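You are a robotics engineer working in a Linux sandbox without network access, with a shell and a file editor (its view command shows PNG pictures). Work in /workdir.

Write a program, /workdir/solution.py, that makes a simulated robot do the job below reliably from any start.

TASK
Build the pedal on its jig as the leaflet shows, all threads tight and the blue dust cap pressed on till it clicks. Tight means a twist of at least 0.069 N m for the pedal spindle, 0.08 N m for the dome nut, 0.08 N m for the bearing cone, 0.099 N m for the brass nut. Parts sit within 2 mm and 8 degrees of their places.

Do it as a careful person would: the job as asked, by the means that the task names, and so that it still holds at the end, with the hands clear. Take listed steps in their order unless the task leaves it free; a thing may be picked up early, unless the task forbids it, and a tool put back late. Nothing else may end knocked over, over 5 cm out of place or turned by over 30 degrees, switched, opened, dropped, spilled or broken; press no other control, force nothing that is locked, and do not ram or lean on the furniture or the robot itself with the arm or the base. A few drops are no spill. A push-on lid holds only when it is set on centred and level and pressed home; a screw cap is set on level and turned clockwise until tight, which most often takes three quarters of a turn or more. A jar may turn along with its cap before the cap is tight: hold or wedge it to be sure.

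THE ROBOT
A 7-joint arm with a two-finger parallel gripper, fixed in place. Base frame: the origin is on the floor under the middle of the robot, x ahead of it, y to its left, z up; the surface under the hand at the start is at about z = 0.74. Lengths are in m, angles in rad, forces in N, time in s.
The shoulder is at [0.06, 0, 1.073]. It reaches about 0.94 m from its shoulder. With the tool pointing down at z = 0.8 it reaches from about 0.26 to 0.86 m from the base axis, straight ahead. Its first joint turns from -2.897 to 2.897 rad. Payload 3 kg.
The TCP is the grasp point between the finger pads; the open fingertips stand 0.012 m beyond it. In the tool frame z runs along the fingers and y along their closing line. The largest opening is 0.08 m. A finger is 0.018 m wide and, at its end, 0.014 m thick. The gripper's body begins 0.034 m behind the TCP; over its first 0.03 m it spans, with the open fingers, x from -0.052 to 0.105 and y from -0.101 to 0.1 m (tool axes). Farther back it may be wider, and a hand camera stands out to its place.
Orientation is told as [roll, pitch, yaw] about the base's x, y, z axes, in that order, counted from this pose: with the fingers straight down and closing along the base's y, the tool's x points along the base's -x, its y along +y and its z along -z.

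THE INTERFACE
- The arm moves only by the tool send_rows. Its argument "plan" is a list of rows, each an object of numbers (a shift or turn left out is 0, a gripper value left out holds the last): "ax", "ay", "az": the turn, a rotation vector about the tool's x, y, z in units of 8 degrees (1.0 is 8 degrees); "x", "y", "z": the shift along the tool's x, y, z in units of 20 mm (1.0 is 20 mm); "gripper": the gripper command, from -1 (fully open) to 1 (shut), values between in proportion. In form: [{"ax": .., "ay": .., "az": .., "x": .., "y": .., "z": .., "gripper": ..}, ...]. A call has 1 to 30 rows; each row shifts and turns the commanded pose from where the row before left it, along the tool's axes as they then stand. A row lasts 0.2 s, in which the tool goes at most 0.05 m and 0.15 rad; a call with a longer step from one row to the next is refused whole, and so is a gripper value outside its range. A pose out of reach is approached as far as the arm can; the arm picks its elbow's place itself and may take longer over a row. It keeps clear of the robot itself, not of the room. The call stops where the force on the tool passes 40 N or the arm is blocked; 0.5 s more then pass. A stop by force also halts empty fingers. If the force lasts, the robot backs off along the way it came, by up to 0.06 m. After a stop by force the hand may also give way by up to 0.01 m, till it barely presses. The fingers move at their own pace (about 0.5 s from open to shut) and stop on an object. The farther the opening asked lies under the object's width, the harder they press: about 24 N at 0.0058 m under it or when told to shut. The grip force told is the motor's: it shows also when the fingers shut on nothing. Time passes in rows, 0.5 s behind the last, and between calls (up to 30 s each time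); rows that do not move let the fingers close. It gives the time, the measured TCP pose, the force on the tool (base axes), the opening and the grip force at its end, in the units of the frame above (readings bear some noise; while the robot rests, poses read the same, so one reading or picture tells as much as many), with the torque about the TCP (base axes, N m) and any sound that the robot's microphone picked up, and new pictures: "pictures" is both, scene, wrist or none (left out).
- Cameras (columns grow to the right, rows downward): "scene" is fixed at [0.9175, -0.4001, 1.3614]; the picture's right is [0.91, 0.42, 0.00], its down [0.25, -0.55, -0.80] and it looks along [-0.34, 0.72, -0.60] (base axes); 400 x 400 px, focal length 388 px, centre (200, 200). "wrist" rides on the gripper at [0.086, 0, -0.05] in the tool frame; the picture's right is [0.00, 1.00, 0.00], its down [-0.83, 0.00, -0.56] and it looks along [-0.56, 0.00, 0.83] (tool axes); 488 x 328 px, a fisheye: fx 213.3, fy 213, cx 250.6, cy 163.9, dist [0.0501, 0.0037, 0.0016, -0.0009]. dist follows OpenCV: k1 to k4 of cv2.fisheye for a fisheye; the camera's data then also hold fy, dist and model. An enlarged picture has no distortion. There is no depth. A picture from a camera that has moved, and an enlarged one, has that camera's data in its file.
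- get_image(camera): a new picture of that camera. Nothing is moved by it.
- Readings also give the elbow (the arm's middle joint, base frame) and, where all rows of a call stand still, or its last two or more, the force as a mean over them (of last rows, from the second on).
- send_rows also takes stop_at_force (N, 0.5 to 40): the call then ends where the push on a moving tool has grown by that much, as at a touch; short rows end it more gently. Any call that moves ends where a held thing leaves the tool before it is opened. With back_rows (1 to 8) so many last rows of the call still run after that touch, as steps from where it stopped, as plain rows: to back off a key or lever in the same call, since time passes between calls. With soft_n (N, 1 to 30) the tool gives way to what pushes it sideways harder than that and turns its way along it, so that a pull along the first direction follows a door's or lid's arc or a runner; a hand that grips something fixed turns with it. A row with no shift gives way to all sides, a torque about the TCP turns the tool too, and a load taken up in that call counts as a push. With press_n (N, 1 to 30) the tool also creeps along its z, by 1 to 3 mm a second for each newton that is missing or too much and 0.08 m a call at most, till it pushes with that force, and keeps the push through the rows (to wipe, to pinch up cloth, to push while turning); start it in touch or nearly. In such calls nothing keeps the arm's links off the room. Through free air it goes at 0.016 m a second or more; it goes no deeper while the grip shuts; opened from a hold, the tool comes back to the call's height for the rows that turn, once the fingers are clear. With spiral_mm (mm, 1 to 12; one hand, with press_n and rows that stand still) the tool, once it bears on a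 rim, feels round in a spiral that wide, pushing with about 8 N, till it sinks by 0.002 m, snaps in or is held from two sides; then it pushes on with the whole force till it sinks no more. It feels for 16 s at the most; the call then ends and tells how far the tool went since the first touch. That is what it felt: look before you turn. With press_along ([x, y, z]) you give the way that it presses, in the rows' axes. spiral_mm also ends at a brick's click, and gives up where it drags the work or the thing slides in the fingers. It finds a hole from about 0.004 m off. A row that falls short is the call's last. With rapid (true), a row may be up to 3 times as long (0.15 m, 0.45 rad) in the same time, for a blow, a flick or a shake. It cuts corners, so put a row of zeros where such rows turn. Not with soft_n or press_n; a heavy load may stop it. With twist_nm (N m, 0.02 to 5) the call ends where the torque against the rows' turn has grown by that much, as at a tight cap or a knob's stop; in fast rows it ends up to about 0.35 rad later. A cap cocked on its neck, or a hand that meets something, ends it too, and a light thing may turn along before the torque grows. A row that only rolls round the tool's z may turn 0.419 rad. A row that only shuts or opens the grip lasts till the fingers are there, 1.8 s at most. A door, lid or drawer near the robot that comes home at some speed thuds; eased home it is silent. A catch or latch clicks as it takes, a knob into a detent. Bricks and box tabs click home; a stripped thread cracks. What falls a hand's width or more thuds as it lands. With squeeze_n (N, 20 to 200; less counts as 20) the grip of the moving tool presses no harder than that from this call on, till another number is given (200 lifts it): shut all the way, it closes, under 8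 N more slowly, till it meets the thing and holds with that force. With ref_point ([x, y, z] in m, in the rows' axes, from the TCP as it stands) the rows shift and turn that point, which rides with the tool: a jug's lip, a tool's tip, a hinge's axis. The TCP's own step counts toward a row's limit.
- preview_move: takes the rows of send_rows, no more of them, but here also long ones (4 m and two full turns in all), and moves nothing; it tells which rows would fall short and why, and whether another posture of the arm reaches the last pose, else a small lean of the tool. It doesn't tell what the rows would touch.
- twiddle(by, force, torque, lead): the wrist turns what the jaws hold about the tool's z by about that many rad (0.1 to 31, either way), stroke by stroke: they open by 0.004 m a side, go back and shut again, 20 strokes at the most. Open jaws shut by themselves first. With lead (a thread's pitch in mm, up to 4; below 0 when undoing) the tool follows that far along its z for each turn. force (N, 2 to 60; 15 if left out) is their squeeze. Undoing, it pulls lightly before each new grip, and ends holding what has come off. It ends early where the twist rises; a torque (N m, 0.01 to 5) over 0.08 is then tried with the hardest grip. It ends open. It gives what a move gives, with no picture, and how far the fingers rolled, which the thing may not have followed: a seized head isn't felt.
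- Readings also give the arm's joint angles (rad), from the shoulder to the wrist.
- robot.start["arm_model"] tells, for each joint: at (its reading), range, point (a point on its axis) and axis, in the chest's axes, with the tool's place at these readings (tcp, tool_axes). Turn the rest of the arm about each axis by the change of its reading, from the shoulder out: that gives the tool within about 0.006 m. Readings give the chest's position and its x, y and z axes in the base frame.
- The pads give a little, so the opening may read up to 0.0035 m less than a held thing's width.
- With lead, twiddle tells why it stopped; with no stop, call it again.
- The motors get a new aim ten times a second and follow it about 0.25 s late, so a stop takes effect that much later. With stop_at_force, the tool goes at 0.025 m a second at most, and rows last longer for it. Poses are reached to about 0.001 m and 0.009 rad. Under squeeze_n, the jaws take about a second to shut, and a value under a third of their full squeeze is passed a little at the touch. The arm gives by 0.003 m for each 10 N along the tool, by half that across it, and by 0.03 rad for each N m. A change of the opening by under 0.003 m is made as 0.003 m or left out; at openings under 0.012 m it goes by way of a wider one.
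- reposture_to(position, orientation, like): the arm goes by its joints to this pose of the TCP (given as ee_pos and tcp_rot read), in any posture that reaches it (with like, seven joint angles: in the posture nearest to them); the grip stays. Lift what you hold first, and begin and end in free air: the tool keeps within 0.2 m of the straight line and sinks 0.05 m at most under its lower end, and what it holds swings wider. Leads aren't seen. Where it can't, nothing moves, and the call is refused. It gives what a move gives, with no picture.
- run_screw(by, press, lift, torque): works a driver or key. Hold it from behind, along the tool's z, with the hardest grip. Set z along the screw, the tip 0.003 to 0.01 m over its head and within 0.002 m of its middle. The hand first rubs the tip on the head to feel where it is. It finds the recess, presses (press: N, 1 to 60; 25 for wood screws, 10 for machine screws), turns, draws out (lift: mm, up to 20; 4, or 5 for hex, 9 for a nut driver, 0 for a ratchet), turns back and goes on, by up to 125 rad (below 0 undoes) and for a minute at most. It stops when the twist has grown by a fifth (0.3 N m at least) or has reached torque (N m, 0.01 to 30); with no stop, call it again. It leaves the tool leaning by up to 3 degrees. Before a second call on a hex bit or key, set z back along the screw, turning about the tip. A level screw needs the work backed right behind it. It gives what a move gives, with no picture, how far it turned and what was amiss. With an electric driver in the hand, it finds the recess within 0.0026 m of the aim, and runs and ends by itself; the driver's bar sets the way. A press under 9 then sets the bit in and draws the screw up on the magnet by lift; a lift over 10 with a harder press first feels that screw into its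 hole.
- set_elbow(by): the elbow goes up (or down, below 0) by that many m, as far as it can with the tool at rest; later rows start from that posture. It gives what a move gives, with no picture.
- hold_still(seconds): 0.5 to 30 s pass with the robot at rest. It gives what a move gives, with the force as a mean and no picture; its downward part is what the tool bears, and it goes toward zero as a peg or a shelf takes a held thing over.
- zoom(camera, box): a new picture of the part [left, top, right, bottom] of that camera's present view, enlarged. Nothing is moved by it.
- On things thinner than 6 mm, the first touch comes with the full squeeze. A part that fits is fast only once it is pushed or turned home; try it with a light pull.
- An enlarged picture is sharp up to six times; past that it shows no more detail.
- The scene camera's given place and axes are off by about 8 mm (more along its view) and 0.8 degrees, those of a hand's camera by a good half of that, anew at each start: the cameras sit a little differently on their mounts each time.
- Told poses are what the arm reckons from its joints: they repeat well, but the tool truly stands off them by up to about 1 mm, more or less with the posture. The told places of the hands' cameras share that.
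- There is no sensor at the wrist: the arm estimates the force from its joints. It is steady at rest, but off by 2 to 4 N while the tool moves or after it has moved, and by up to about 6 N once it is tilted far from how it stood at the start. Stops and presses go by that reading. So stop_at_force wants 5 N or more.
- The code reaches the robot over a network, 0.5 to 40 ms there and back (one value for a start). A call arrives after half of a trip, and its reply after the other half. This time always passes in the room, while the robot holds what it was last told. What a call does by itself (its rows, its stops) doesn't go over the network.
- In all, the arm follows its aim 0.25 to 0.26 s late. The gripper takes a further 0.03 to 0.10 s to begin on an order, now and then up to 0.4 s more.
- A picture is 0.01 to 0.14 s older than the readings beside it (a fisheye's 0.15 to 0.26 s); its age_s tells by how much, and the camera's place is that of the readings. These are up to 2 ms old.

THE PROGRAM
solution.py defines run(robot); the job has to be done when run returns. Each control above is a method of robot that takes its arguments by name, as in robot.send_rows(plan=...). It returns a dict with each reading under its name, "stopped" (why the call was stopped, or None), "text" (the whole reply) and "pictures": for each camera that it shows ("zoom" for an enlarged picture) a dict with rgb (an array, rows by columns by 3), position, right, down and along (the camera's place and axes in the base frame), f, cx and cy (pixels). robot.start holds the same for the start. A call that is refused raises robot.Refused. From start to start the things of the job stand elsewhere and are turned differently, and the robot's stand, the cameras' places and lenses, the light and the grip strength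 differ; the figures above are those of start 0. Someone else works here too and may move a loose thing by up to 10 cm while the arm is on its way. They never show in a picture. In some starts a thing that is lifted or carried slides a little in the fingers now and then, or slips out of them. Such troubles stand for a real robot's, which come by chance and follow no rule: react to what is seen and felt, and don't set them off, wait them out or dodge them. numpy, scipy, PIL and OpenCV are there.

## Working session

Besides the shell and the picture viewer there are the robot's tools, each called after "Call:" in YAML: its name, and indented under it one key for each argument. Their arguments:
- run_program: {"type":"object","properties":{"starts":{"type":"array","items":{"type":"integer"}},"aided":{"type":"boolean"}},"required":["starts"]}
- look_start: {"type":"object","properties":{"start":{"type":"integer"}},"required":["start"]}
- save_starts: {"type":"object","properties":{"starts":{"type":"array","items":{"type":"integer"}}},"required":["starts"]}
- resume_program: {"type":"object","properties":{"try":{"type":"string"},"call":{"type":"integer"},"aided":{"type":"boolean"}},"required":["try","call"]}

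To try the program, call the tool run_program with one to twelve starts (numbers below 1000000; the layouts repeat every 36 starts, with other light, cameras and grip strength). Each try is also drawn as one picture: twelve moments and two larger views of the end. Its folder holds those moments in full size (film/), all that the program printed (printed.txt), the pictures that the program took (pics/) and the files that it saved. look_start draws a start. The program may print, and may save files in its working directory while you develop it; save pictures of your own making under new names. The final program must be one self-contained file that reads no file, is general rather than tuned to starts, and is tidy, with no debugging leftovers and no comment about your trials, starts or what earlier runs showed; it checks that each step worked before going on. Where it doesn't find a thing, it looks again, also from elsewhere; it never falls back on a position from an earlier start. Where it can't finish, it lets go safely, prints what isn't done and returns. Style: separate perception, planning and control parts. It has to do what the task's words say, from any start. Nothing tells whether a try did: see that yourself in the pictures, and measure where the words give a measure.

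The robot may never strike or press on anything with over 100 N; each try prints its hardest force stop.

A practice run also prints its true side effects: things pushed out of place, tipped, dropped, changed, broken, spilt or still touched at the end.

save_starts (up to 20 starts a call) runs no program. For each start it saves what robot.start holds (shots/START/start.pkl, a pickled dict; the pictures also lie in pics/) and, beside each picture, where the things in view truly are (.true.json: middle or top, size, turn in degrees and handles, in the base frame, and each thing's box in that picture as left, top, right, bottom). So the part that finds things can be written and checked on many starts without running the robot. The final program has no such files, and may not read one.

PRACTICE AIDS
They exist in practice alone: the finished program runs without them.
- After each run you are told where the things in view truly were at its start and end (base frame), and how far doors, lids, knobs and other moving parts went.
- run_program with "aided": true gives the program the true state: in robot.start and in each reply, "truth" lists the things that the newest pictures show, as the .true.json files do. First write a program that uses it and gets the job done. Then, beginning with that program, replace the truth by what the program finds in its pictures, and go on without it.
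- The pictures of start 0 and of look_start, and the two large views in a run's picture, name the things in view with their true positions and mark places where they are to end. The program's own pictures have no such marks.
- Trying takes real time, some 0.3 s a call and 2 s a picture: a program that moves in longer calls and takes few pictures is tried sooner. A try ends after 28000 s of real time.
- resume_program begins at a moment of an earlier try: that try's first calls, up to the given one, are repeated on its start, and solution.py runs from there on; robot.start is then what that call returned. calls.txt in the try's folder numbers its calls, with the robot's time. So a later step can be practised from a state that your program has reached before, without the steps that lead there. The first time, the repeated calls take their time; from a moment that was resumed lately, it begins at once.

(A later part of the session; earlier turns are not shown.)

```bash
cd /workdir && cat src/10_shape.py src/12_models.py
```

```text
# ----------------------------------------------------------------------------------------------
# Models
# ----------------------------------------------------------------------------------------------

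class Shape:
    """A solid made of convex pieces, with the edges that a camera can see on it.

    It is built in millimetres and kept in metres.
    """

    SIDES = 12

    def __init__(self, spacing=1.5):
        self.spacing = spacing
        self.pieces = []    # corner points and bounding planes of each convex piece
        self.edges = []     # point and tangent of each sample on a sharp edge
        self.limbs = []     # centre, radius, slope of each sample on a round surface's outline

    def _count(self, length):
        return max(1, int(length / self.spacing + 0.63))

    def line(self, a, b):
        a, b = np.array(a, float), np.array(b, float)
        n = self._count(np.linalg.norm(b - a))
        self.edges += [(*(a + (b - a) * (i + 0.5) / n), *unit(b - a)) for i in range(n)]
        return self

    def outline(self, polygon, z):
        for a, b in zip(polygon, [*polygon[1:], polygon[0]]):
            self.line((*a, z), (*b, z))
        return self

    def circle(self, r, z, at=(0, 0), span=(0, 360)):
        n = max(8, self._count(r * (span[1] - span[0]) * DEG))
        for t in (span[0] + (span[1] - span[0]) * (np.arange(n) + 0.5) / n) * DEG:
            c, s = math.cos(t), math.sin(t)
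            self.edges.append((at[0] + r * c, at[1] + r * s, z, -s, c, 0))
        return self

    def solid(self, lower, z0, upper, z1):
        """A convex piece between two anticlockwise polygons."""
        a = np.array([(*q, z0) for q in lower], float)
        b = np.array([(*q, z1) for q in upper], float)
        normals = unit(np.cross(np.roll(a, -1, 0) - a + np.roll(b, -1, 0) - b, b - a))
        planes = [(*n, n @ q) for n, q in zip(normals, a)] + [(0, 0, -1, -z0), (0, 0, 1, z1)]
        self.pieces.append((np.vstack([a, b]), np.array(planes)))
        return self

    def prism(self, polygon, z0, z1, lower=True, upper=True, sides=True):
        self.solid(polygon, z0, polygon, z1)
        for wanted, z in ((lower, z0), (upper, z1)):
            if wanted:
                self.outline(polygon, z)
        if sides:
            for q in polygon:
                self.line((*q, z0), (*q, z1))
        return self

    def lathe(self, profile, at=(0, 0), rims=None):
        """A round solid from (radius, height) pairs; `rims` lists those that show as edges."""
        for (r0, z0), (r1, z1) in zip(profile, profile[1:]):
            if z1 > z0:
                self.solid(ngon(self.SIDES, r0, at), z0, ngon(self.SIDES, r1, at), z1)
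                n = self._count(z1 - z0)
                self.limbs += [(*at, z0 + t * (z1 - z0), r0 + t * (r1 - r0), (r1 - r0) / (z1 - z0))
                               for t in (np.arange(n) + 0.5) / n]
        for i in range(len(profile)) if rims is None else rims:
            self.circle(*profile[i], at)
        return self

    def done(self, halo=-0.06):
        """Ends the building. The solid hides what lies within `halo` of it."""
        self.edges = np.array(self.edges, float).reshape(-1, 6) * [MM, MM, MM, 1, 1, 1]
        self.limbs = np.array(self.limbs, float).reshape(-1, 5) * [MM, MM, MM, MM, 1]
        self.corners = [corners * MM for corners, _ in self.pieces]
        most = max(len(planes) for _, planes in self.pieces)
        self.planes = np.array([np.resize(planes, (most, 4)) for _, planes in self.pieces]) * [1, 1, 1, MM]
        points = np.vstack(self.corners + [self.edges[:, :3]])
        self.hull = points[ConvexHull(points).vertices]
        self.sample = self.hull[::1 + len(self.hull) // 24]
        self.low, self.high = points.min(0), points.max(0)
        self.centre = (self.low + self.high) / 2
        self.radius = np.linalg.norm(self.hull - self.centre, axis=1).max()
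        self.halo = halo * MM
        return self

    def skin(self):
        """Points spread over the solid's surface."""
        gap = max(2.5 * MM, self.radius / 25)
        points = []
        for corners in self.corners:
            lower, upper = np.split(corners, 2)
            rings = [lower + t * (upper - lower) for t in steps(np.abs(upper - lower).max(), gap)]
            middle = upper.mean(0)
            rings += [middle + t * (upper - middle) for t in steps(np.abs(upper - middle).max(), 1.6 * gap)]
            for ring in rings:
                points += [a + np.outer(steps(np.linalg.norm(b - a), gap)[1:], b - a)
                           for a, b in zip(ring, np.roll(ring, -1, 0))]
        points = np.vstack(points)
        return points[np.unique(np.round(points / (0.6 * gap)), axis=0, return_index=True)[1]]

    def core(self):
        """Points spread evenly through the solid."""
        points = np.random.default_rng(0).uniform(self.low, self.high, (1500, 3))
        return points[self.distance(points) < 0][:60]

    def contour(self, eye):
        """Points and tangents of all edges and outlines, for an eye in the shape's frame."""
        points, tangents = [self.edges[:, :3]], [self.edges[:, 3:]]
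        centre, r, slope = self.limbs[:, :3], self.limbs[:, 3], self.limbs[:, 4]
        to_eye = eye - centre
        cosine = (r + slope * to_eye[:, 2]) / np.maximum(np.hypot(to_eye[:, 0], to_eye[:, 1]), 1e-9)
        ok = np.abs(cosine) < 0.97
        for side in (1, -1):
            t = np.arctan2(to_eye[ok, 1], to_eye[ok, 0]) + side * np.arccos(cosine[ok])
            out = np.stack([np.cos(t), np.sin(t), 0 * t], 1)
            points.append(centre[ok] + r[ok, None] * out)
            tangents.append(unit(slope[ok, None] * out + Z))
        return np.vstack(points), np.vstack(tangents)

    def hides(self, points, eye):
        """Which of the points (shape's frame) the solid hides from the eye."""
        normals, offsets = self.planes[..., :3].reshape(-1, 3), self.planes[..., 3].ravel() + self.halo
        start = (points @ normals.T - offsets).reshape(len(points), *self.planes.shape[:2])
        end = (normals @ eye - offsets).reshape(self.planes.shape[:2])
        with np.errstate(divide='ignore', invalid='ignore'):
            t = start / (start - end)
        enters = np.where(start > 0, np.where(end > 0, np.inf, t), 0).max(2)
        leaves = np.where((start <= 0) & (end > 0), t, 1).min(2)
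        return (enters < leaves).any(1)

    def distance(self, points):
        """A lower bound of each point's distance to the solid; below 0 inside it."""
        heights = points @ self.planes[..., :3].reshape(-1, 3).T - self.planes[..., 3].ravel()
        return heights.reshape(len(points), *self.planes.shape[:2]).max(2).min(1)


def steps(length, gap):
    """Even shares from 0 to 1 of a length, at most `gap` apart."""
    return np.linspace(0, 1, 1 + max(1, math.ceil(length / gap - 1e-9)))


def ngon(n, r, at=(0, 0), start=0.0):
    angles = start * DEG + 2 * math.pi * np.arange(n) / n
    return [(at[0] + r * math.cos(t), at[1] + r * math.sin(t)) for t in angles]


def hexagon(flats, at=(0, 0), start=30.0):
    return ngon(6, flats / math.sqrt(3), at, start)


def rect(x0, x1, y0, y1, cut=0.0):
    if not cut:
        return [(x0, y0), (x1, y0), (x1, y1), (x0, y1)]
    return [(x0, y0 + cut), (x0 + cut, y0), (x1 - cut, y0), (x1, y0 + cut),
            (x1, y1 - cut), (x1 - cut, y1), (x0 + cut, y1), (x0, y1 - cut)]


def box(w, d, at=(0, 0), cut=0.0):
    return rect(at[0] - w / 2, at[0] + w / 2, at[1] - d / 2, at[1] + d / 2, cut)


def plate_into(shape, z0, z1):
    """The outline that both end plates share."""
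    half, side, cut, bulge = 48, 14.1, 4, 17
    shape.solid(box(96, 28.2, cut=cut), z0, box(96, 28.2, cut=cut), z1)
    shape.solid(ngon(12, bulge), z0, ngon(12, bulge), z1)
    meet, angle = math.sqrt(bulge ** 2 - side ** 2), math.asin(side / bulge) / DEG
    for z, k in itertools.product((z0, z1), (1, -1)):
        path = [(meet, -side), (half - cut, -side), (half, cut - side), (half, side - cut),
                (half - cut, side), (meet, side)]
        for a, b in zip(path, path[1:]):
            shape.line((k * a[0], a[1], z), (k * b[0], b[1], z))
        shape.circle(bulge, z, span=(k * angle, k * (180 - angle))[::k])
    return shape


def ring_shape(outer, inner, z0, z1, spacing=1.0):
    return Shape(spacing).lathe([(outer, z0), (outer, z1)]).circle(inner, z0).circle(inner, z1)


def rod_plate_shape():
    shape = plate_into(Shape(), 4.5, 7).circle(5.8, 7).lathe([(13.4, 0), (13.4, 4.5)], rims=[0]).circle(12, 0)
    for x in (-30, 30):
        shape.prism(box(5.8, 5.8, (x, 0)), 7, 75.5, lower=False)
        shape.lathe([(2.95, 75.5), (2.95, 84.8), (2, 85.8)], (x, 0), rims=[2])
    return shape.done()


def cup_plate_shape():
    shape = plate_into(Shape(), 0, 2.5).lathe([(13.4, 2.5), (13.4, 5.8)], rims=[1]).circle(12.05, 5.8)
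    for z in (0, 2.5):
        shape.circle(3.4, z, (-30, 0)).circle(3.4, z, (30, 0))
    return shape.circle(5.3, 0).done()


def block_shape():
    """The origin lies in the square hole, the slot is on the +x side and open at the top."""
    half = [(-11, -10.5), (-9.5, -12), (16.2, -12), (17.7, -10.5)]
    slot = [(17.7, -6), (15.7, -6), (15.7, -8.4), (11, -8.4)]
    mirrored = [(x, -y) for x, y in (half + slot)[::-1]]
    shape = Shape().outline(half + mirrored[4:], 0).outline(half + slot + mirrored, 69.8)
    shape.outline(box(6.8, 6.8), 0).outline(box(6.8, 6.8), 69.8)
    wall = [(10, -12), *half[2:], (17.7, -8.4), (10, -8.4)]
    pieces = [([*half[:2], (11, -12), (11, 12), *mirrored[-2:]], 69.8), (rect(10, 17.7, -9, 9), 11.2)]
    for polygon in (wall, rect(15.7, 17.7, -9, -6)):
        pieces += [(polygon, 69.8), ([(x, -y) for x, y in polygon[::-1]], 69.8)]
    for polygon, top in pieces:
        shape.solid(polygon, 0, polygon, top)
    for x, y in rect(-10.3, 17, -11.8, 11.8):
        shape.line((x, y, 0), (x, y, 69.8))
    for y in (-6, 6):
        shape.line((17.7, y, 11.2), (17.7, y, 69.8))
    return shape.line((17.7, -6, 11.2), (17.7, 6, 11.2)).done()


def jig_shape():
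    shape = Shape(2.0).solid(box(112, 74), 0, box(112, 74), 10)
    shape.lathe([(16, 10), (16, 32.3), (16, 46.3)], rims=[1, 2])
    for x, y in itertools.product((-48.8, 48.8), (-28.9, 28.9)):
        shape.prism(hexagon(10.3, (x, y)), 10, 14.4, lower=False, sides=False)
    for y in (-17.1, 17.1):
        shape.lathe([(2.45, 10), (2.45, 69.5), (0.8, 71.5)], (36, y), rims=[])
    return shape.done()


def finger_shape(side):
    """One finger in the tool's frame, with the jaws shut."""
    def across(x, near, far):
        return rect(-x, x, *sorted((side * near, side * far)))

    shape = Shape(0.7).solid(across(8.5, 0, 14.3), -5.5, across(8.4, 0, 14.3), 12)
    shape.solid(across(9.5, 13, 25), -22, across(8.8, 8, 15), -5.5)
    shape.solid(across(10.5, 9, 26), -36, across(9.5, 13, 25), -22)
    for a, b in (((8.45, 9.37, -4.5), (8.45, 9.37, 8)), ((-8.25, 1, -5.5), (-8.25, 7, -5.5)),
                 ((7.4, 1, 10.85), (7.4, 11, 10.85)), ((8.45, 14.3, -4.5), (8.45, 14.3, 8)),
                 ((7, 8, -5.5), (-8, 8, -5.5))):
        shape.line(np.multiply(a, (1, side, 1)), np.multiply(b, (1, side, 1)))
    return shape.done(halo=0.5)


def hand_shape():
    """The hand without its fingers, in the tool's frame: palm, cable box, camera, boom and wrist."""
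    shape = Shape().solid(box(56, 202), -100, box(52, 202), -34)
    shape.prism(rect(-52, -26, -24, 24), -97, -47)
    shape.solid(rect(74, 118, -22, 22), -63, rect(96, 104, -22, 22), -40)
    shape.solid(rect(84, 98, -22, 22), -87, rect(74, 118, -22, 22), -63)
    shape.prism(rect(26, 98, -14, 14), -112, -80)
    shape.prism(rect(-46, 46, -92, 46, cut=20), -145, -100)
    return shape.prism(ngon(8, 52), -270, -145).done()


def board_shape(pegs, holders=()):
    """A parts board. Each peg is its place and the radius and top of each of its steps."""
    shape = Shape(3.0).prism(box(175, 235), 0, 10, lower=False, sides=False)
    for at, *profile in pegs:
        for (r, top), foot in zip(profile, [10] + [top for _, top in profile]):
            shape.lathe([(r, foot), (r, top)], at, rims=[1])
    for at in holders:
        shape.prism(box(15, 24, at), 10, 24, lower=False)
    return shape.done()


def leaflet_shape():
    """The leaflet on its stand; the origin is the middle of its lower edge and it leans toward +y."""
    shape = Shape(8.0).solid(rect(-210, 210, 0, 160), 0, rect(-210, 210, 135, 137), 265)
    corners = [(-210, 0, 0), (210, 0, 0), (210, 135, 265), (-210, 135, 265)]
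    for a, b in zip(corners, corners[1:] + corners[:1]):
        shape.line(a, b)
    return shape.done()


def spindle_shape():
    profile = [(7, 0), (7, 12), (7.5, 12), (7.5, 19.7), (12.9, 19.7), (12.9, 21.2), (9.9, 21.2), (9.9, 25.4),
               (8.9, 26.4), (6, 26.4), (6, 29.8), (5.4, 30.6), (5.4, 105.1), (3.85, 106.7), (3.85, 127.3),
               (3.05, 128.9)]
    return Shape().lathe(profile, rims=[4, 5, 7, 8, 12, 15]).done()


def barrel_shape():
    shape = Shape().lathe([(8.5, 1.1), (8.5, 68.9)], rims=[]).circle(6, 1).circle(6, 69)
    for z in (0, 70):
        shape.circle(8.5, z).circle(7, z)
    return shape.done()


def cage_shape():
    """The brass ring, with three of its balls to rest on."""
    shape = ring_shape(10.8, 6.4, 1.25, 2.8)
    for at in ngon(3, 8.5):
        shape.solid(ngon(4, 0.5, at), 0, ngon(4, 0.5, at), 4)
    return shape.done()


def dome_nut_shape():
    shape = Shape(0.7).prism(hexagon(11), 0, 8).circle(3.05, 0)
    return shape.lathe([(5.45, 8), (4.65, 10.2), (3.55, 12)], rims=[0, 2]).done()


def cone_shape():
    shape = Shape(1.0).lathe([(7, 0), (9.75, 2), (9.75, 4.5)]).prism(hexagon(15), 4.5, 12)
    return shape.circle(4.1, 12).circle(4.1, 0).done()
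```

```bash
cd /workdir && cat src/14_kinds.py src/16_steps.py src/38_close.py; cat dev/q9.py dev/q10.py dev/c.py
```

```text
UNSEEN, WOOD, BOARD, METAL, BLACK, TEAL, BLUE, RED, AMBER, BRASS = range(10)


@dataclass(eq=False)
class Kind:
    """What there is to know about a sort of thing in order to find it and to take it."""

    shape: Shape
    colour: int
    period: int = 0         # degrees about its axis after which it looks the same; 0 if it is round
    rests: tuple = ()       # directions, other than its axis, that point up when it lies still
    pinches: tuple = ()     # closing line, width and contact points (mm) of each way to grip it; best first
    reversible: bool = False    # whether it works either way up
    squeeze: float = 200    # the hardest grip that it may get (N)
    soft: bool = False      # whether shut jaws would squash it
    keyed: bool = False     # whether its holder sets its heading
    boxy: bool = False      # whether its outline stays the same when it is turned over or round

    def orientations(self, step, ups=None):
        """Its attitudes on a level surface, about `step` apart."""
        for up in ups or (Z, *self.rests):
            on_end = abs(up[2]) == 1
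            period = self.period * DEG if on_end else 2 * math.pi
            for share in steps(period, step)[1:]:
                yield rot(share * period * Z) @ turn_onto(up, Z)

    def turns(self):
        """The turns about its axis that leave it looking the same."""
        return [Pose(R=rot(angle * DEG * Z)) for angle in range(0, 360, self.period or 15)]

    def twins(self):
        """The same with its reversals."""
        return self.turns + [pose.turned(math.pi * X, self.shape.centre) for pose in self.turns if self.reversible]

    def nearest_twin(self, pose, like):
        """Of the poses that look the same as `pose`, the one nearest to `like`."""
        pose = min((pose @ twin for twin in self.twins), key=lambda twin: twin.gap(like)[1])
        return pose if self.period else Pose(pose.p, turn_onto(like.R[:, 2], pose.R[:, 2]) @ like.R)

    def nearest_rest(self, up):
        """The direction nearest to `up` (its own axes) that points up in one of its rests."""
        turns = [twin.R for twin in self.twins] + [rot(heading(up) * Z)] * (not self.period)
        return max((R @ unit(rest) for rest in (Z, *self.rests) for R in turns), key=lambda rest: rest @ up)


KINDS = {
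    'spindle': Kind(spindle_shape(), BLACK, 0, [(1, 0, -0.09)], [(X, 10.8, [(0, 0, 96), (0, 0, 70)])]),
    'seal': Kind(ring_shape(14.1, 10.1, 0, 4.5).done(), RED, 0, [], [(X, 28.2, [(0, 0, 2.6)])], True, 20, True),
    'cage': Kind(cage_shape(), BOARD, 0, [], [(X, 21.6, [(0, 0, 2.5)])], True, 20),
    'rod plate': Kind(rod_plate_shape(), METAL, 180, [(0, 0.98, -0.18), (0.98, 0, -0.19)],
                      [(X, 65.8, [(0, 0, 68), (0, 0, 50), (0, 0, 30)]), (Y, 5.8, [(30, 0, 66), (30, 0, 40)])]),
    'barrel': Kind(barrel_shape(), METAL, 0, [X], [(X, 17, [(0, 0, 61), (0, 0, 45)])], True),
    'block': Kind(block_shape(), BLACK, 360, [-Z, X, -X, Y, -Y],
                  [(Y, 25.4, [(3, 0, 60), (3, 0, 48), (3, 0, 35), (3, 0, 12)]),
                   (X, 28.7, [(3.35, 0, 60), (3.35, 0, 45), (3.35, 0, 15)]), (Z, 69.8, [(3, 0, 34.9)])], boxy=True),
    'reflector': Kind(Shape().prism(box(3.7, 15.6), 0, 57.9).done(), AMBER, 180, [X],
                      [(X, 3.7, [(0, 0, 53.5)]), (Y, 15.6, [(0, 0, 55), (0, 0, 42)]), (X, 3.7, [(0, 5, 54.5)])],
                      True, 20, keyed=True),
    'cup plate': Kind(cup_plate_shape(), METAL, 180, [-Z], [(Y, 34, [(0, 0, 2)]), (Y, 28.2, [(32, 0, 2)])]),
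    'dome nut': Kind(dome_nut_shape(), METAL, 60, [-Z, X], [(X, 11, [(0, 0, 5.5)]), (Y, 12.7, [(0, 0, 5)])]),
    'cone': Kind(cone_shape(), BLACK, 60, [-Z, (0.96, 0, -0.29)], [(X, 15, [(0, 0, 9.5)]), (Y, 19.5, [(0, 0, 4)])]),
    'washer': Kind(ring_shape(9, 4.8, 0, 2).done(), METAL, 0, [], [(X, 18, [(0, 0, 2)])], True, 20),
    'brass nut': Kind(Shape(1.0).prism(hexagon(13), 0, 7).circle(4.1, 7).circle(4.1, 0).done(), BRASS, 60,
                      [X], [(X, 13, [(0, 0, 5)]), (Y, 15, [(0, 0, 3.5)])], True),
    'cap': Kind(Shape().lathe([(15.5, 0), (15.5, 24.1), (12, 28.1)]).circle(13.4, 0).done(), BLUE, 0,
                [-Z, X], [(X, 31, [(0, 0, 19), (0, 0, 13), (0, 0, 7)])], squeeze=20, soft=True),
}
JIG = Kind(jig_shape(), TEAL, 360)
LEAFLET = Kind(leaflet_shape(), METAL, 360)

# What each board carries when it is stocked: the part and the place of its foot (mm).
STOCK = ([('seal', -61, -94, 24), ('cage', -1, -94, 22), ('cage', 59, -94, 22), ('cup plate', -1, -42, 24),
          ('barrel', 39, 82, 10), ('spindle', -46, 82, 12), ('rod plate', -1, 17, 17.5)],
         [('washer', 0, -40, 22), ('cone', -58, -40, 20), ('brass nut', 58, -40, 20), ('cap', 58, 20, 10),
          ('reflector', -57.5, 20.5, 10), ('reflector', 0.5, 20.5, 10), ('block', -48, 84, 10), ('block', 38, 83, 10),
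          ('dome nut', -30, -93, 18), ('dome nut', 30, -93, 18)])
BOARDS = (Kind(board_shape([((-61, -94), (12, 24), (9, 28)), ((-1, -94), (9, 22), (5.2, 25)),
                            ((59, -94), (9, 22), (5.2, 25)), ((-1, -42), (9, 24), (4.5, 28)),
                            ((-1, 17), (10, 22), (4.8, 28)), ((39, 82), (5, 30)), ((-46, 82), (12, 31))]), BOARD),
          Kind(board_shape([((0, -40), (7.5, 22), (3.4, 24)), ((-58, -40), (5.3, 20), (3.3, 30)),
                            ((58, -40), (5.3, 20), (3.3, 26)), ((58, 20), (12, 17)),
                            ((-30, -93), (4.5, 18), (2.2, 23)), ((30, -93), (4.5, 18), (2.2, 23)),
                            ((-48, 84), (2.8, 25)), ((38, 83), (2.8, 25))], holders=[(-57.5, 20.5), (0.5, 20.5)]), BOARD))
BLANK = board_shape([])

TIPS = 12 * MM      # how far the fingers reach beyond the TCP
FINGERS = {side: finger_shape(side) for side in (1, -1)}
PALM = Shape().solid(box(56, 202), -100, box(50, 202), -34).done(halo=0)
HAND = hand_shape()
CAMERA_MOUNT = Pose(np.array([87.55, 0.61, -51.0]) * MM, rot([-0.46816, -0.46731, 1.51953]))



@dataclass(frozen=True)
class Thread:
    """How a part is screwed on. Heights are in mm."""

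    pitch: float
    torque: float       # well above the least that counts as tight (N m)
    bites: float        # height of its foot above the bench where the thread begins to hold it up
    grip: float         # height of the TCP above its foot while it is turned
    lowest: float = 0   # height above the bench under which the turning fingers would meet other parts

    def level(self, foot):
        """The TCP's height for turning the part with its foot at that height."""
        return max(foot + self.grip, self.lowest)


@dataclass(frozen=True)
class Step:
    """A step of the leaflet. Heights are those of the part's foot above the bench, in mm."""

    part: str
    mate: int           # the step whose part it goes onto; None for the jig
    x: float            # its place along the mate's x axis
    turn: float         # degrees between its x axis and the mate's
    entry: float        # where it meets the mate
    release: float      # from where down it may be let go
    seat: float
    thread: Thread = None
    snaps: bool = False
    deepest: float = None   # for a part that would tip the pedal if it were pushed in farther
    swivel: float = 0       # degrees by which its mate can turn on its own seat
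    lean: float = 0         # of the hand, in degrees, so that it passes the spindle
    better: 'Step' = None   # another way to do the step, taken where there is room for it

    @property
    def rocks(self):
        """Whether the mate belongs to the pedal's body, which has play on the spindle."""
        return self.mate not in (None, 0)


DOME_THREAD = Thread(1.0, 0.13, 145.5, 13.5, 156.5)
STEPS = (
    Step('spindle', None, 0, 0, 46.3, 43, 34.4, Thread(1.2, 0.12, 41.2, 100)),
    Step('seal', 0, 0, 0, 163.3, 135, 55.7, better=Step('seal', 0, 0, 0, 163.3, 58, 55.7, lean=60)),
    Step('cage', 0, 0, 0, 163.3, 135, 61.1),
    Step('rod plate', 0, 0, 0, 159, 64, 60.3),
    Step('barrel', 0, 0, 0, 163.3, 110, 67.4),
    Step('block', 3, 30, 0, 146.1, 108, 67.2),
    Step('block', 3, -30, 180, 146.1, 108, 67.2),
    Step('reflector', 5, 13.35, 0, 137, 130, 77, deepest=128, swivel=8),
    Step('reflector', 6, 13.35, 0, 137, 130, 77, deepest=128, swivel=8),
    Step('cup plate', 3, 0, 0, 163.3, 141.5, 137),
    Step('dome nut', 9, 30, 0, 146.1, 147.2, 139.3, DOME_THREAD),
    Step('dome nut', 9, -30, 0, 146.1, 147.2, 139.3, DOME_THREAD),
    Step('cage', 0, 0, 0, 163.3, 153, 140),
    Step('cone', 0, 0, 0, 163.3, 157, 142.6, Thread(1.0, 0.13, 149.5, 18.5)),
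    Step('washer', 0, 0, 0, 163.3, 160, 154.5),
    Step('brass nut', 0, 0, 0, 163.3, 163.8, 156.4, Thread(1.0, 0.16, 162.4, 14.5)),
    Step('cap', 0, 0, 0, 163.3, 147, 139.5, snaps=True),
)
SWEEP = 110 * DEG   # of one stroke on a thread, centred where the jaws close across the pedal


FINE = (1.5, 1, 0.7, 0.5, 0.35)     # mm within which edges are sought, round by round
DOUBT = 0.09    # by how much an unexpected pose has to fit better than the expected one


def polish(world, part, pose, views):
    """Refines a part's pose, taking it to rest flat on something unless the views speak against that.

    Gives the likeness, the pose and whether it is plain that the part rests so.
    """
    others, shape = world.bodies([part]), part.shape
    turn, lift = 0.4 if part.kind.keyed and world.on_peg(part) else 8, 0.8 if len(views) > 1 else 0.1
    free, lead = fit_pose(shape, pose, views, (2, 2, 2, 5, 5, 8), others, FINE), math.inf
    if part.kind.boxy:
        pose, lead = likeliest_flip(shape, free, views, others)
        free = fit_pose(shape, pose, views, (2, 2, 2, 5, 5, 8), others, FINE)
    results = [(likeness(part.kind, free, views, others)[0] - DOUBT, free, False)]
    for guess in (pose, free):
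        flat = world.settled(part, guess, views[-1].pose.p - guess(shape.centre))
        if flat:
            flat = fit_pose(shape, flat, views, (2, 2, lift, 0.2, 0.2, turn), others, FINE)
            results.append((likeness(part.kind, flat, views, others)[0], flat, lead > 8))
    return max(results, key=rating)


def likeliest_flip(shape, pose, views, others):
    """Of the four poses that fill the same box, the one with the most edges confirmed, and its lead."""
    flips = [pose @ Pose().turned(math.pi * axis, shape.centre) for axis in (0 * X, X, Y, Z)]
    evidence = [sum((edge_hits(view, shape, flip, others)[0] - 0.3).sum() for view in views) for flip in flips]
    return flips[np.argmax(evidence)], np.diff(sorted(evidence))[-1]


def examine(world, part, views, hints=()):
    """Finds a part in near views of the place where it was; gives what `polish` gives."""
    guesses, found, eye = [part.pose], [part.pose, *hints], views[0].pose.p
    if world.on_peg(part, 0.03):
        found += [world.peg(part), find_on_peg(world, part, views)[1]]
    if not world.on_peg(part):
        guesses += resting_poses(part.kind, eye, unit(part.centre - eye), world)
    found.append(search(part.kind, views, guesses, 5 * MM, world.bodies([part]))[1])
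    if part.kind.boxy:
        found.append(found[-1].turned(math.pi / 2 * found[-1].R[:, 2], found[-1](part.shape.centre)))
    return max((polish(world, part, pose, views) for pose in found), key=rating)


def measure_hold(kind, hold, contact, views, others):
    """How a part sits in the jaws now, given how it sat and the point at which they touch it."""
    shape, tool = kind.shape, views[0].tool

    def fitted(pose, spread, prior):
        pose = fit_pose(shape, pose, views, spread, others, FINE, prior, tool.R, contact)
        return edge_support(shape, pose, views, others)[0], pose

    expected = tool @ hold
    firm = fitted(expected, (0.45, 0.15, 0.3, 0.5, 1.2, 0.5), expected)
    matcher = Matcher(kind, views[:1], expected(shape.centre), 0.012, max(MM, shape.radius / 40), others)
    slides = matcher.step * lattice(0, 0, math.ceil(0.012 / matcher.step))
    tilted = [expected.turned(angle * DEG * tool.R[:, 1], expected(contact)) for angle in range(-45, 46, 3)]
    guess = max((matcher.best(pose, slides) for pose in tilted), key=rating)[1]
    slid = fitted(guess, (1.5, 0.15, 5, 0.5, 15, 0.5), expected)
    return tool.inv() @ (slid if slid[0] > firm[0] + DOUBT else firm)[1]


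def measure_seat(world, step, views, others):
    """How well near views show the mouth of a step's mate, and the step's entry pose as it shows there."""
    mate, seat = world.mate(step), world.seat(step, step.entry)
    mouth = mate.pose.inv() @ seat
    start = world.nominal(STEPS[step.mate]) if step.rocks else mate.pose
    play = 1.5 * MM * (lattice(2, 1, 0) @ seat.R.T if step.rocks else lattice(0, 0, 0))
    spread = (1, 1, 0.05, 0.3, 0.3, 3 if step.rocks else 0.1)
    starts = [start @ Pose(R=rot(angle * DEG * Z)) for angle in {-step.swivel, 0, step.swivel}]
    fits = [fit_pose(mate.shape, pose.shifted(shift), views, spread, others, FINE, pivot=mouth.p)
            for pose in starts for shift in play]
    support, seen = max(((edge_support(mate.shape, pose, views, others)[0], pose) for pose in fits), key=rating)
    seen = (seen if support > LIKELY else start) @ mouth
    return support, upright([*seen.p[:2], seat.p[2]], seen.yaw)


def find_in_line(world, part, step, views, expected):
    """Looks for a part on the line of its seat: upright at about the expected height, unless the views
    speak against that. Gives the likeness and the pose."""
    kind, shape, others, seat = part.kind, part.shape, world.bodies([part]), world.seat(step, expected)
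    yaws = [Pose(R=rot(angle * DEG * Z)) for angle in ((0, 15, 30, 45) if kind.period == 60 else (0,))]

    def fitted(pose, spread):
        pose = fit_pose(shape, pose, views, spread, others, FINE)
        return likeness(kind, pose, views, others)[0], pose

    if step.thread or step.snaps:
        slack = 0.5 if step.rocks and len(views) > 1 else 0.1
        near = [fitted(seat.shifted(rise * MM * Z) @ yaw, (slack, slack, 1.5, 0.3, 0.3, 10))
                for yaw in yaws for rise in (-1, 0, 1)]
    else:
        play = 1.5 * MM * lattice(1 if step.x else 0, 0, 0) @ seat.R.T
        near = [fitted(seat.shifted(shift), (1, 1, 0.03, *[1 if step.x else 0.1] * 2, 5)) for shift in play]
    span = (step.entry + 3 - step.seat) * MM
    matcher = Matcher(kind, views, world.seat(step)(shape.centre) + span / 2 * Z, span, MM, others)
    bases = [world.seat(step).shifted(share * span * Z) @ yaw for share in steps(span, 8 * MM) for yaw in yaws]
    guesses = sorted((matcher.best(base, MM * lattice(3, 3, 4)) for base in bases), key=rating)[-2:]
    far = [fitted(matcher.climb(*guess, 6 * DEG)[1], (1.5, 1.5, 2, 8, 8, 10)) for guess in guesses]
    return max(near + [(score - DOUBT, pose) for score, pose in far if world.height(pose) > step.seat - 1], key=rating)
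from c import *
for c in cases('032_start77','hold',[92,94,96,98,102,130,132,136,140,154,156,162,164,172]):
    w,step=c['w'],c['step']; v=c['views'][1]; t=time.time()
    others=w.bodies([w.mate(step)])+[(c['part'].shape,v.tool@c['hold'])]
    s,e=measure_seat(w,step,[v],others); print(c['n'],'%.2f'%s,jf(w,e),'%.1fs'%(time.time()-t))
for c in cases('032_start45','examine',[2,3,5,6]):
    t=time.time(); r=examine(c['w'],c['part'],c['views']); print(c['n'],'%.2f'%r[0],r[2],jf(c['w'],r[1]),np.round(r[1].R[2],1),'%.1fs'%(time.time()-t))
from c import *
from mont import mont
ims=[]
for c in cases('032_start77','hold',[102,140]):
    w,step=c['w'],c['step']; v=c['views'][1]; m=w.mate(step)
    others=w.bodies([m])+[(c['part'].shape,v.tool@c['hold'])]
    mouth=m.pose.inv()@w.seat(step,step.entry)
    for x,y,a in((42.7,-2.5,-9.4),(41.7,-1.8,-1)):
        p=w.jig.pose@upright(np.array([x,y,137])*MM,a*DEG)@mouth.inv(); p=fit_pose(m.shape,p,[v],(1,1,.05,.3,.3,3),others,FINE,pivot=mouth.p)
        print(c['n'],edge_support(m.shape,p,[v],others),jf(w,p@mouth)); v2=copy.copy(v); v2.rgb=(255*(v.rgb/255.)**0.5).astype(np.uint8); ims.append(ov(v2,m.shape,p,others))
c=next(cases('032_start45','examine',[3])); c2=next(cases('032_start45','examine',[2])); w=c['w']; part=c['part']
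p=fit_pose(part.shape,c2['out'],c['views'],(2,2,2,5,5,8),w.bodies([part]),FINE); print(jf(w,p),likeness(part.kind,p,c['views'],w.bodies([part])),[edge_support(part.shape,p,[v],w.bodies([part])) for v in c['views']])
for q in (p,c['out']):
  for v in c['views']:
    v2=copy.copy(v); v2.rgb=(255*(v.rgb/255.)**0.5).astype(np.uint8); ims.append(ov(v2,part.shape,q,w.bodies([part])))
mont(ims,cols=4,size=480)
import sys; sys.path.insert(0,'/workdir/dev')
from lib import *
_t=open('/workdir/dev/trace.py').read()
exec(_t[:_t.index('ST=')]); exec(_t[_t.index('def ov('):_t.index('def pk(')]); exec(_t[_t.index('def unpk'):_t.index('LAST=99')])
def cases(run,kind=None,ns=None):
    with open(f'/workdir/runs/{run}/cases.pkl','rb') as f:
        while True:
            try: c=pickle.load(f)
            except Exception: return
            if (kind is None or c['kind']==kind) and (ns is None or c['n'] in ns):
                w=restore(World(),c['world']); d={k:unpk(v) for k,v in c.items() if k!='world'}; d['w']=w
                if 'part' in d: d['part']=w.parts[d['part']]
                if 'step' in d: d['step']=STEPS[d['step']]
                yield d
def runs(pre): return sorted(x.split('/')[-1] for x in _g.glob(f'/workdir/runs/{pre}*'))
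import glob as _g
```

```bash
cd /workdir && cat src/32_fit.py src/34_search.py
```

```text
def robust(residuals, reach):
    return 1 / (1 + (residuals / (0.35 * reach)) ** 2) ** 2


def measure_edges(view, shape, pose, reach, others=(), raw=False):
    """Compares the shape's edges with the picture's.

    Gives for each edge point its place, the direction in which a shift would show, how far
    along that the picture's edge lies (metres) and how much that edge can be trusted.
    """
    if raw:
        points, tangents = shape.edges[:, :3], shape.edges[:, 3:]
        keep = view.inside(view.project(pose(points)))
        points, tangents = points[keep], tangents[keep]
    else:
        points, tangents = visible_contour(view, shape, pose, others)
    if len(points) < 4:
        return None
    points = pose(points)
    pixels, normals = image_normals(view, points, tangents @ pose.R.T)
    gradient = np.stack([((view.project(points + 1e-5 * e) - pixels) * normals).sum(1) for e in (X, Y, Z)], 1)
    scale = np.linalg.norm(gradient, axis=1) / 1e-5
    offset, strength = find_edges(view, pixels, normals, max(1.5, reach * np.median(scale)))
    return points, unit(gradient), offset / scale, edge_weight(strength), 1 / np.median(scale)


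def fit_pose(shape, pose, views, spread, others=(), reaches=(3, 2, 1.3, 0.8, 0.5, 0.35), prior=None,
             axes=None, pivot=None, slack=0.15 * MM):
    """Moves a pose until the shape's edges lie on those of the pictures.

    `spread` holds the prior's deviations (three in mm, three in degrees) along `axes`, and
    `pivot` is the point of the shape that they refer to. Each view may be off by `slack`.
    """
    prior = prior or pose
    axes = np.eye(3) if axes is None else axes
    pivot = shape.centre if pivot is None else pivot
    frame = np.kron(np.eye(2), axes)
    stiffness = frame @ np.diag(1 / (np.array(spread) * np.repeat([MM, DEG], 3)) ** 2) @ frame.T
    for reach in np.array(reaches) * MM:
        centre = pose(pivot)
        found = [m for m in (measure_edges(view, shape, pose, reach, others) for view in views) if m]
        drift = np.r_[centre - prior(pivot), rotvec(pose.R @ prior.R.T)]
        jacobians = [np.hstack([m[1], np.cross(m[0] - centre, m[1])]) for m in found]
        step, shifts = np.zeros(6), np.zeros((len(found), 3))
        for rounds in range(6):
            H, g, blocks = stiffness.copy(), -stiffness @ drift, []
            for (_, _, offset, trust, pixel), J, shift in zip(found, jacobians, shifts):
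                width = max(reach, 1.5 * pixel) * (2 if rounds == 0 else 1)
                noise = max(0.5 * pixel, 0.06 * MM, 0.12 * reach)
                w = trust * robust(offset - J @ step - J[:, :3] @ shift, width) * min(1, 60 / len(J)) / noise ** 2
                Hv, gv = J.T @ (J * w[:, None]), J.T @ (w * offset)
                inverse = np.linalg.inv(Hv[:3, :3] + np.eye(3) / slack ** 2)
                H += Hv - Hv[:, :3] @ inverse @ Hv[:3]
                g += gv - Hv[:, :3] @ inverse @ gv[:3]
                blocks.append((inverse, Hv, gv))
            step = np.linalg.solve(H, g)
            shifts = np.array([inverse @ (gv[:3] - Hv[:3] @ step) for inverse, Hv, gv in blocks]).reshape(-1, 3)
        pose = pose.turned(step[3:], centre).shifted(step[:3])
    return pose


def edge_hits(view, shape, pose, others):
    """For each visible edge point, how well the picture confirms it (0 to 1) and the direction across it."""
    found = measure_edges(view, shape, pose, 0.8 * MM, others)
    if found is None:
        return np.zeros(0), np.zeros((0, 3))
    _, ways, offset, trust, pixel = found
    return np.minimum(1, 2.5 * trust) * np.exp(-0.5 * (offset / max(0.3 * MM, 0.7 * pixel)) ** 2), ways


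def edge_support(shape, pose, views, others=()):
    """The share of the shape's visible edges that the pictures confirm, and how many were tried.

    Edges of each direction have a say, so that one long straight edge proves little.
    """
    good, total = np.zeros((2, len(views), 4))
    for i, view in enumerate(views):
        hits, ways = edge_hits(view, shape, pose, others)
        across = ways @ view.pose.R[:, :2] @ [1, 1j]
        bins = np.round((np.angle(across) - np.angle(np.sum(across ** 2)) / 2) * 4 / math.pi).astype(int) % 4
        good[i], total[i] = np.bincount(bins, hits, 4), np.bincount(bins, minlength=4)
    return np.sum(good / np.sqrt(np.maximum(total, 1))) / max(np.sqrt(total).sum(), 1), total.sum()


class Calibration:
    """How the wrist camera truly sits on the hand, and the offsets of the joints' readings."""

    PRIOR = np.r_[4 * MM, 4 * MM, 6 * MM, [0.6 * DEG] * 3, [0.001] * 5]

    def __init__(self, kinematics):
        self.kinematics = kinematics
        self.values = np.zeros(11)

    @property
    def camera(self):
        return Pose(self.values[:3], rot(self.values[3:6]))

    def arm(self, joints):
        """The transform from the told frame to the true one in this posture."""
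        points, axes = self.kinematics.axes(joints)
        turns = axes[1:6] * self.values[6:, None]
        return Pose(np.cross(points[1:6], turns).sum(0), rot(turns.sum(0)))

    def apply(self, view):
        view.pose = self.arm(view.joints) @ view.told @ self.camera @ view.swivel
        back = (CAMERA_MOUNT @ self.camera @ view.swivel).inv()
        view.tool = view.pose @ back
        view.hand = [(PALM, back)] + [(FINGERS[s], back @ Pose(s * view.opening / 2 * Y)) for s in FINGERS]

    def solve(self, jig, jig_views, finger_views):
        """Fits the calibration and the jig's pose to views of the jig and of the fingers."""
        rows = []
        for view in jig_views:
            matcher = Matcher(JIG, [view], jig(JIG.shape.centre), 0.02, 2 * MM)
            shift = matcher.best(jig, 1.5 * MM * lattice(13, 13, 0))[1].p - jig.p
            found = measure_edges(view, JIG.shape, jig, MM)
            if found:
                points, ways, _, trust, pixel = found
                rows.append(self._rows(view, (points, ways, ways @ shift, np.ones_like(trust), pixel), jig, 20 * MM))
        level = jig.p[2]
        jig = self._adjust(jig, rows, 20 * MM, level)
        for i, reach in enumerate(np.array([3, 2, 1.3, 0.8, 1.5, 1, 0.7, 0.5, 0.35, 0.3]) * MM):
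            rows = []
            for view in jig_views + finger_views * (i > 3):
                self.apply(view)
                of_jig = any(view is v for v in jig_views)
                targets = [(JIG.shape, jig)] if of_jig else [(s, view.pose @ p) for s, p in view.hand[1:]]
                for shape, pose in targets:
                    found = measure_edges(view, shape, pose, reach, raw=not of_jig)
                    if found:
                        rows.append(self._rows(view, found, jig if of_jig else None, reach))
            jig = self._adjust(jig, rows, reach, level)
        for view in jig_views + finger_views:
            self.apply(view)
        return jig

    def _adjust(self, jig, rows, reach, level):
        stiffness = np.diag(1 / np.r_[self.PRIOR, 20 * MM, 20 * MM, MM, 0.1] ** 2)
        step, shifts = np.zeros(15), np.zeros((len(rows), 3))
        for rounds in range(6):
            H, g, blocks = stiffness.copy(), -stiffness @ np.r_[self.values, 0, 0, jig.p[2] - level, 0], []
            for (J, S, offset, weight, slack), shift in zip(rows, shifts):
                w = weight * robust(offset - J @ step - S @ shift, reach * (2 if rounds == 0 else 1))
                cross = S.T @ (J * w[:, None])
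                inverse = np.linalg.inv(S.T @ (S * w[:, None]) + np.eye(3) / slack ** 2)
                own = S.T @ (w * offset)
                H += J.T @ (J * w[:, None]) - cross.T @ inverse @ cross
                g += J.T @ (w * offset) - cross.T @ inverse @ own
                blocks.append((inverse, cross, own))
            step = np.linalg.solve(H, g)
            shifts = np.array([inverse @ (own - cross @ step) for inverse, cross, own in blocks])
        self.values += step[:11]
        return jig.turned(step[14] * Z).shifted(step[11:14])

    def _rows(self, view, found, jig, reach):
        points, ways, offset, trust, pixel = found
        J = np.zeros((len(points), 15))
        J[:, :3] = -ways @ view.pose.R
        J[:, 3:6] = -np.cross(points - view.pose.p, ways) @ view.pose.R
        if jig is not None:
            for k, (point, axis) in enumerate(list(zip(*self.kinematics.axes(view.joints)))[1:6]):
                J[:, 6 + k] = -np.cross(points - point, ways) @ axis
            J[:, 11:14] = ways
            J[:, 14] = np.cross(points - jig.p, ways)[:, 2]
        weight = trust * min(1, 60 / len(points)) / max(0.5 * pixel, 0.06 * MM, 0.12 * reach) ** 2
        return J, ways, offset, weight, (0.05 if jig is None else 0.15) * MM


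class Eye:
    """Takes calibrated pictures."""

    def __init__(self, robot, arm):
        self.robot, self.arm = robot, arm
        self.calibration = arm.calibration
        picture = (robot.start.get('pictures') or {}).get('wrist')
        self.lens = View(picture or robot.get_image(camera='wrist')['pictures']['wrist'])

    def _wrap(self, picture):
        view = View(picture)
        view.joints, view.opening = self.arm.joints, self.arm.opening
        self.calibration.apply(view)
        return view

    def camera_at(self, tool):
        return tool @ CAMERA_MOUNT @ self.calibration.camera

    def wide(self):
        self.arm.settle()
        return self._wrap(self.robot.get_image(camera='wrist')['pictures']['wrist'])

    def window(self, points, tool):
        """The square of the wide picture that holds the points, or None if they lie outside it."""
        pixels = self.lens.project(np.atleast_2d(points), self.camera_at(tool))
        low, high = np.maximum(pixels.min(0), 0), np.minimum(pixels.max(0), self.lens.size)
        if (high < low).any():
            return None
        half = np.clip((high - low).max() / 2, 28, 125)
        centre = np.clip((low + high) / 2, half, self.lens.size - half)
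        return [float(x) for x in (*(centre - half), *(centre + half))]

    def close(self, points, margin=6 * MM):
        """An enlarged picture of the points and their surroundings, or None if they are out of view."""
        self.arm.settle()
        around = margin * np.vstack([np.eye(3), -np.eye(3)])
        window = self.window((np.atleast_2d(points)[:, None] + around).reshape(-1, 3), self.arm.pose)
        if window is None:
            return None
        view = self._wrap(self.robot.zoom(camera='wrist', box=window)['pictures']['zoom'])
        self.arm.sighted(view.tool)
        return view

    def panorama(self, frame, span, pixel=0.5 * MM):
        """Joins enlarged pictures into one that looks straight down on a rectangle of the bench."""
        wide = self.wide()
        eye, R = wide.pose.p, frame.R * [1, -1, -1]
        size = np.round(np.array(span) / pixel).astype(int)
        centre = size / 2 - ((frame.p - eye) @ R)[:2] / pixel
        total = np.zeros((size[1], size[0], 4), np.float32)
        view = View(dict(rgb=total[..., :3], position=eye, right=R[:, 0], down=R[:, 1], along=R[:, 2],
                         f=(eye[2] - frame.p[2]) / pixel, cx=centre[0], cy=centre[1]))
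        cuts = [steps(length, 0.31) * n for length, n in zip(span, size)]
        for xs, ys in itertools.product(*[zip(cut, cut[1:]) for cut in cuts]):
            corners = np.array(list(itertools.product(xs, ys)))
            tile = self.close(view.on_level(corners, frame.p[2]), 12 * MM)
            if tile is None:
                continue
            probes = np.stack(np.meshgrid(*[np.linspace(10, n - 10, 30) for n in tile.size]), -1)
            seen = wide.project(tile.pose.p + tile.rays(probes))
            gains = sample(wide.rgb, seen).sum(2) / (sample(tile.rgb, probes).sum(2) + 1.0)
            fade = [np.clip(np.minimum(np.arange(n), np.arange(n)[::-1]) / 40, 0, 1) for n in tile.size[::-1]]
            layer = np.dstack([tile.rgb * np.median(gains), np.ones(tile.size[::-1])]) * np.outer(*fade)[..., None]
            source = tile.project(view.on_level(corners, frame.p[2]))
            warp = cv2.getPerspectiveTransform(np.float32(source - 0.5), np.float32(corners - 0.5))
            total += cv2.warpPerspective(layer.astype(np.float32), warp, tuple(map(int, size)))
        view.rgb = np.clip(total[..., :3] / np.maximum(total[..., 3:], 1e-6), 0, 255).astype(np.uint8)
        view.told, view.joints, view.opening = wide.told, wide.joints, wide.opening
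        view.swivel = wide.pose.inv() @ view.pose
        self.calibration.apply(view)
        return view


LIKELY, SURE = 0.3, 0.42    # likenesses from which a thing counts as found, and as found beyond doubt


class Matcher:
    """Scores rough poses of one kind of thing against the edges and colours of several views."""

    WAYS = 8

    def __init__(self, kind, views, centre, span, step, others=()):
        self.kind, self.step, self.others = kind, step, others
        self.maps = []
        around = centre + (kind.shape.radius + span) * np.array(list(itertools.product((-1, 1), (-1, 1), (0,))))
        around = np.vstack([around, centre + kind.shape.radius * Z])
        for view in views:
            if view.inside(view.project(centre), -0.5 * span * view.scale(centre)):
                part = view.crop(around, 0.01, step / 3)
                if part is not None:
                    self.maps.append((part, self._cues(part, step * part.scale(centre))))

    def _cues(self, view, cell):
        """Nearness to an edge of each direction, and to the right colour."""
        dx, dy = (cv2.Sobel(view.tone, cv2.CV_32F, *order) / 8 for order in ((1, 0), (0, 1)))
        xx, xy, yy = (dx * dx).sum(2), (dx * dy).sum(2), (dy * dy).sum(2)
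        slopes = [np.sqrt(np.abs(c * c * xx + 2 * c * s * xy + s * s * yy))
                  for c, s, _ in map(along, np.arange(self.WAYS) * math.pi / self.WAYS)]
        reach = np.ones((2 * max(1, round(cell / 3)) + 1,) * 2, np.uint8)
        cues = []
        for k, slope in enumerate(slopes):
            edge = np.clip((slope - 1.5 * slopes[k - self.WAYS // 2] - 0.008) / 0.035, 0, 1).astype(np.float32)
            near = cv2.GaussianBlur(cv2.dilate(edge, reach), (0, 0), cell / 3)
            cues.append(near - 0.6 * cv2.blur(near, (int(7 * cell) | 1,) * 2))
        cues.append(cv2.GaussianBlur(np.float32(view.colours == self.kind.colour), (0, 0), cell / 2))
        return np.array(cues)

    def scores(self, pose, shifts):
        """The score of the pose under each of the shifts."""
        shape, total, weight = self.kind.shape, np.zeros(len(shifts)), 0
        centre = pose(shape.centre)
        for view, cues in self.maps:
            points, tangents = visible_contour(view, shape, pose, self.others, most=70)
            if len(points) < 8:
                continue
            pixels, normals = image_normals(view, pose(points), tangents @ pose.R.T)
            ways = np.round(np.arctan2(normals[:, 1], normals[:, 0]) / math.pi * self.WAYS).astype(int) % self.WAYS
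            core = view.project(pose(shape.core[:20]))
            core = core[view.inside(core)]
            layers = np.r_[ways, np.full(len(core), self.WAYS)]
            shares = np.r_[np.ones(len(ways)), np.full(len(core), 0.35 * len(ways) / max(len(core), 1))]
            moved = np.round(view.project(centre + shifts) - view.project(centre)).astype(np.int32)
            pixels = np.vstack([pixels, core]).astype(np.int32)
            places = (layers * view.size[1] + pixels[:, 1]) * view.size[0] + pixels[:, 0]
            total += cues.take((moved[:, 1] * view.size[0] + moved[:, 0])[:, None] + places, mode='clip') @ shares
            weight += len(ways)
        return total / (weight + 10)

    def best(self, pose, shifts):
        scores = self.scores(pose, shifts)
        return scores.max(), pose.shifted(shifts[scores.argmax()])

    def climb(self, score, pose, turn, level=False):
        """Turns and shifts a pose step by step while its score rises."""
        shifts = self.step * lattice(2, 2, 0 if level else 2) * 0.7
        axes = [Z] if level else [*pose.R.T[:2 if not self.kind.period else 3]]
        for _ in range(6):
            centre = pose(self.kind.shape.centre)
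            tried = [pose] + [pose.turned(sign * turn * axis, centre) for axis in axes for sign in (1, -1)]
            gain, better = max((self.best(p, shifts) for p in tried), key=rating)
            if gain < score + 0.004:
                break
            score, pose = gain, better
        return score, pose


def lattice(*counts):
    return np.array(list(itertools.product(*[range(-n, n + 1) for n in counts])), float)


def likeness(kind, pose, views, others=()):
    """How well the views bear out that the thing has this pose, from 0 (not at all) to about 1."""
    support, count = edge_support(kind.shape, pose, views, others)
    core = pose(kind.shape.core)
    colours = np.concatenate([view.colour_at(core[~view.hidden(core, others)]) for view in views] + [[]])
    share = np.sum(colours == kind.colour) / (np.sum(colours != UNSEEN) + 5)
    usual = 0.05 if kind.colour in (METAL, BOARD) else 0.35
    in_view = max([np.mean(view.colour_at(core) != UNSEEN) for view in views] + [0])
    return support * count / (count + 25) * (0.55 + 0.55 * min(1, share / usual)) * min(1, in_view / 0.6), count


def crops(views, kind, pose, margin=0.012):
    parts = [view.crop(pose(kind.shape.hull), margin) for view in views]
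    return [part for part in parts if part is not None]


def search_step(kind):
    return np.clip(kind.shape.radius / 18, 0.8 * MM, 7 * MM)


def attitudes(kind, ups=None):
    return list(kind.orientations(1.7 * search_step(kind) / kind.shape.radius, ups))


def resting_poses(kind, eye, sight, world):
    """The ways in which the thing can rest with its middle on a line of sight."""
    shape, poses = kind.shape, []
    point = eye + sight * (world.level + 0.012 - eye[2]) / sight[2]
    floors = world.floor(point + 0.6 * shape.radius * lattice(1, 1, 0))
    for R, floor in itertools.product(attitudes(kind), {round(floor, 2): floor for floor in floors}.values()):
        height = floor - ((shape.hull - shape.centre) @ R[2]).min()
        poses.append(Pose(eye + sight * (height - eye[2]) / sight[2] - R @ shape.centre, R))
    return poses


def search(kind, views, guesses, span, others=(), level=False):
    """Looks for a thing within `span` of some guessed poses. Gives the likeness and the best pose."""
    shape, step = kind.shape, search_step(kind)
    middles = np.array([guess(shape.centre) for guess in guesses])
    matcher = Matcher(kind, views, middles.mean(0), span + np.ptp(middles, axis=0).max() / 2, step,
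                      [] if shape.radius > 0.03 else others)
    shifts = step * lattice(*[math.ceil(span / step)] * 2, 0)
    found = sorted((matcher.best(guess, shifts) for guess in guesses), key=lambda item: -item[0])
    distinct = found[:1]
    for score, pose in found:
        if score > 0.75 * found[0][0] and not any(alike(kind, pose, other, 0.35) for _, other in distinct):
            distinct.append((score, pose))
            if len(distinct) == (2 if level else 5):
                break
    results = []
    for score, pose in distinct:
        _, pose = matcher.climb(score, pose, 1.7 * step / shape.radius, level)
        parts = crops(views, kind, pose)
        spread = (4, 4, 0.1, 0.05, 0.05, 5) if level else (4, 4, 4, 6, 6, 8)
        pose = fit_pose(shape, pose, parts, spread, others, np.array([1.2, 0.9, 0.6, 0.4]) * step / MM + 0.3)
        score, count = likeness(kind, pose, parts, others)
        results.append(((score - 0.25) * count ** 0.5 * (1 + 0.05 * pose.R[2, 2]), score, pose))
    return max(results, key=rating)[1:]


def alike(kind, a, b, angle):
    """Whether two poses show the thing in about the same place and attitude."""
    if np.linalg.norm(a(kind.shape.centre) - b(kind.shape.centre)) > angle * kind.shape.radius + 2 * MM:
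        return False
    if not kind.period:
        cosine = a.R[:, 2] @ b.R[:, 2]
        return (abs(cosine) if kind.reversible else cosine) > math.cos(angle)
    return min((a @ twin).gap(b)[1] for twin in kind.twins) < angle
```

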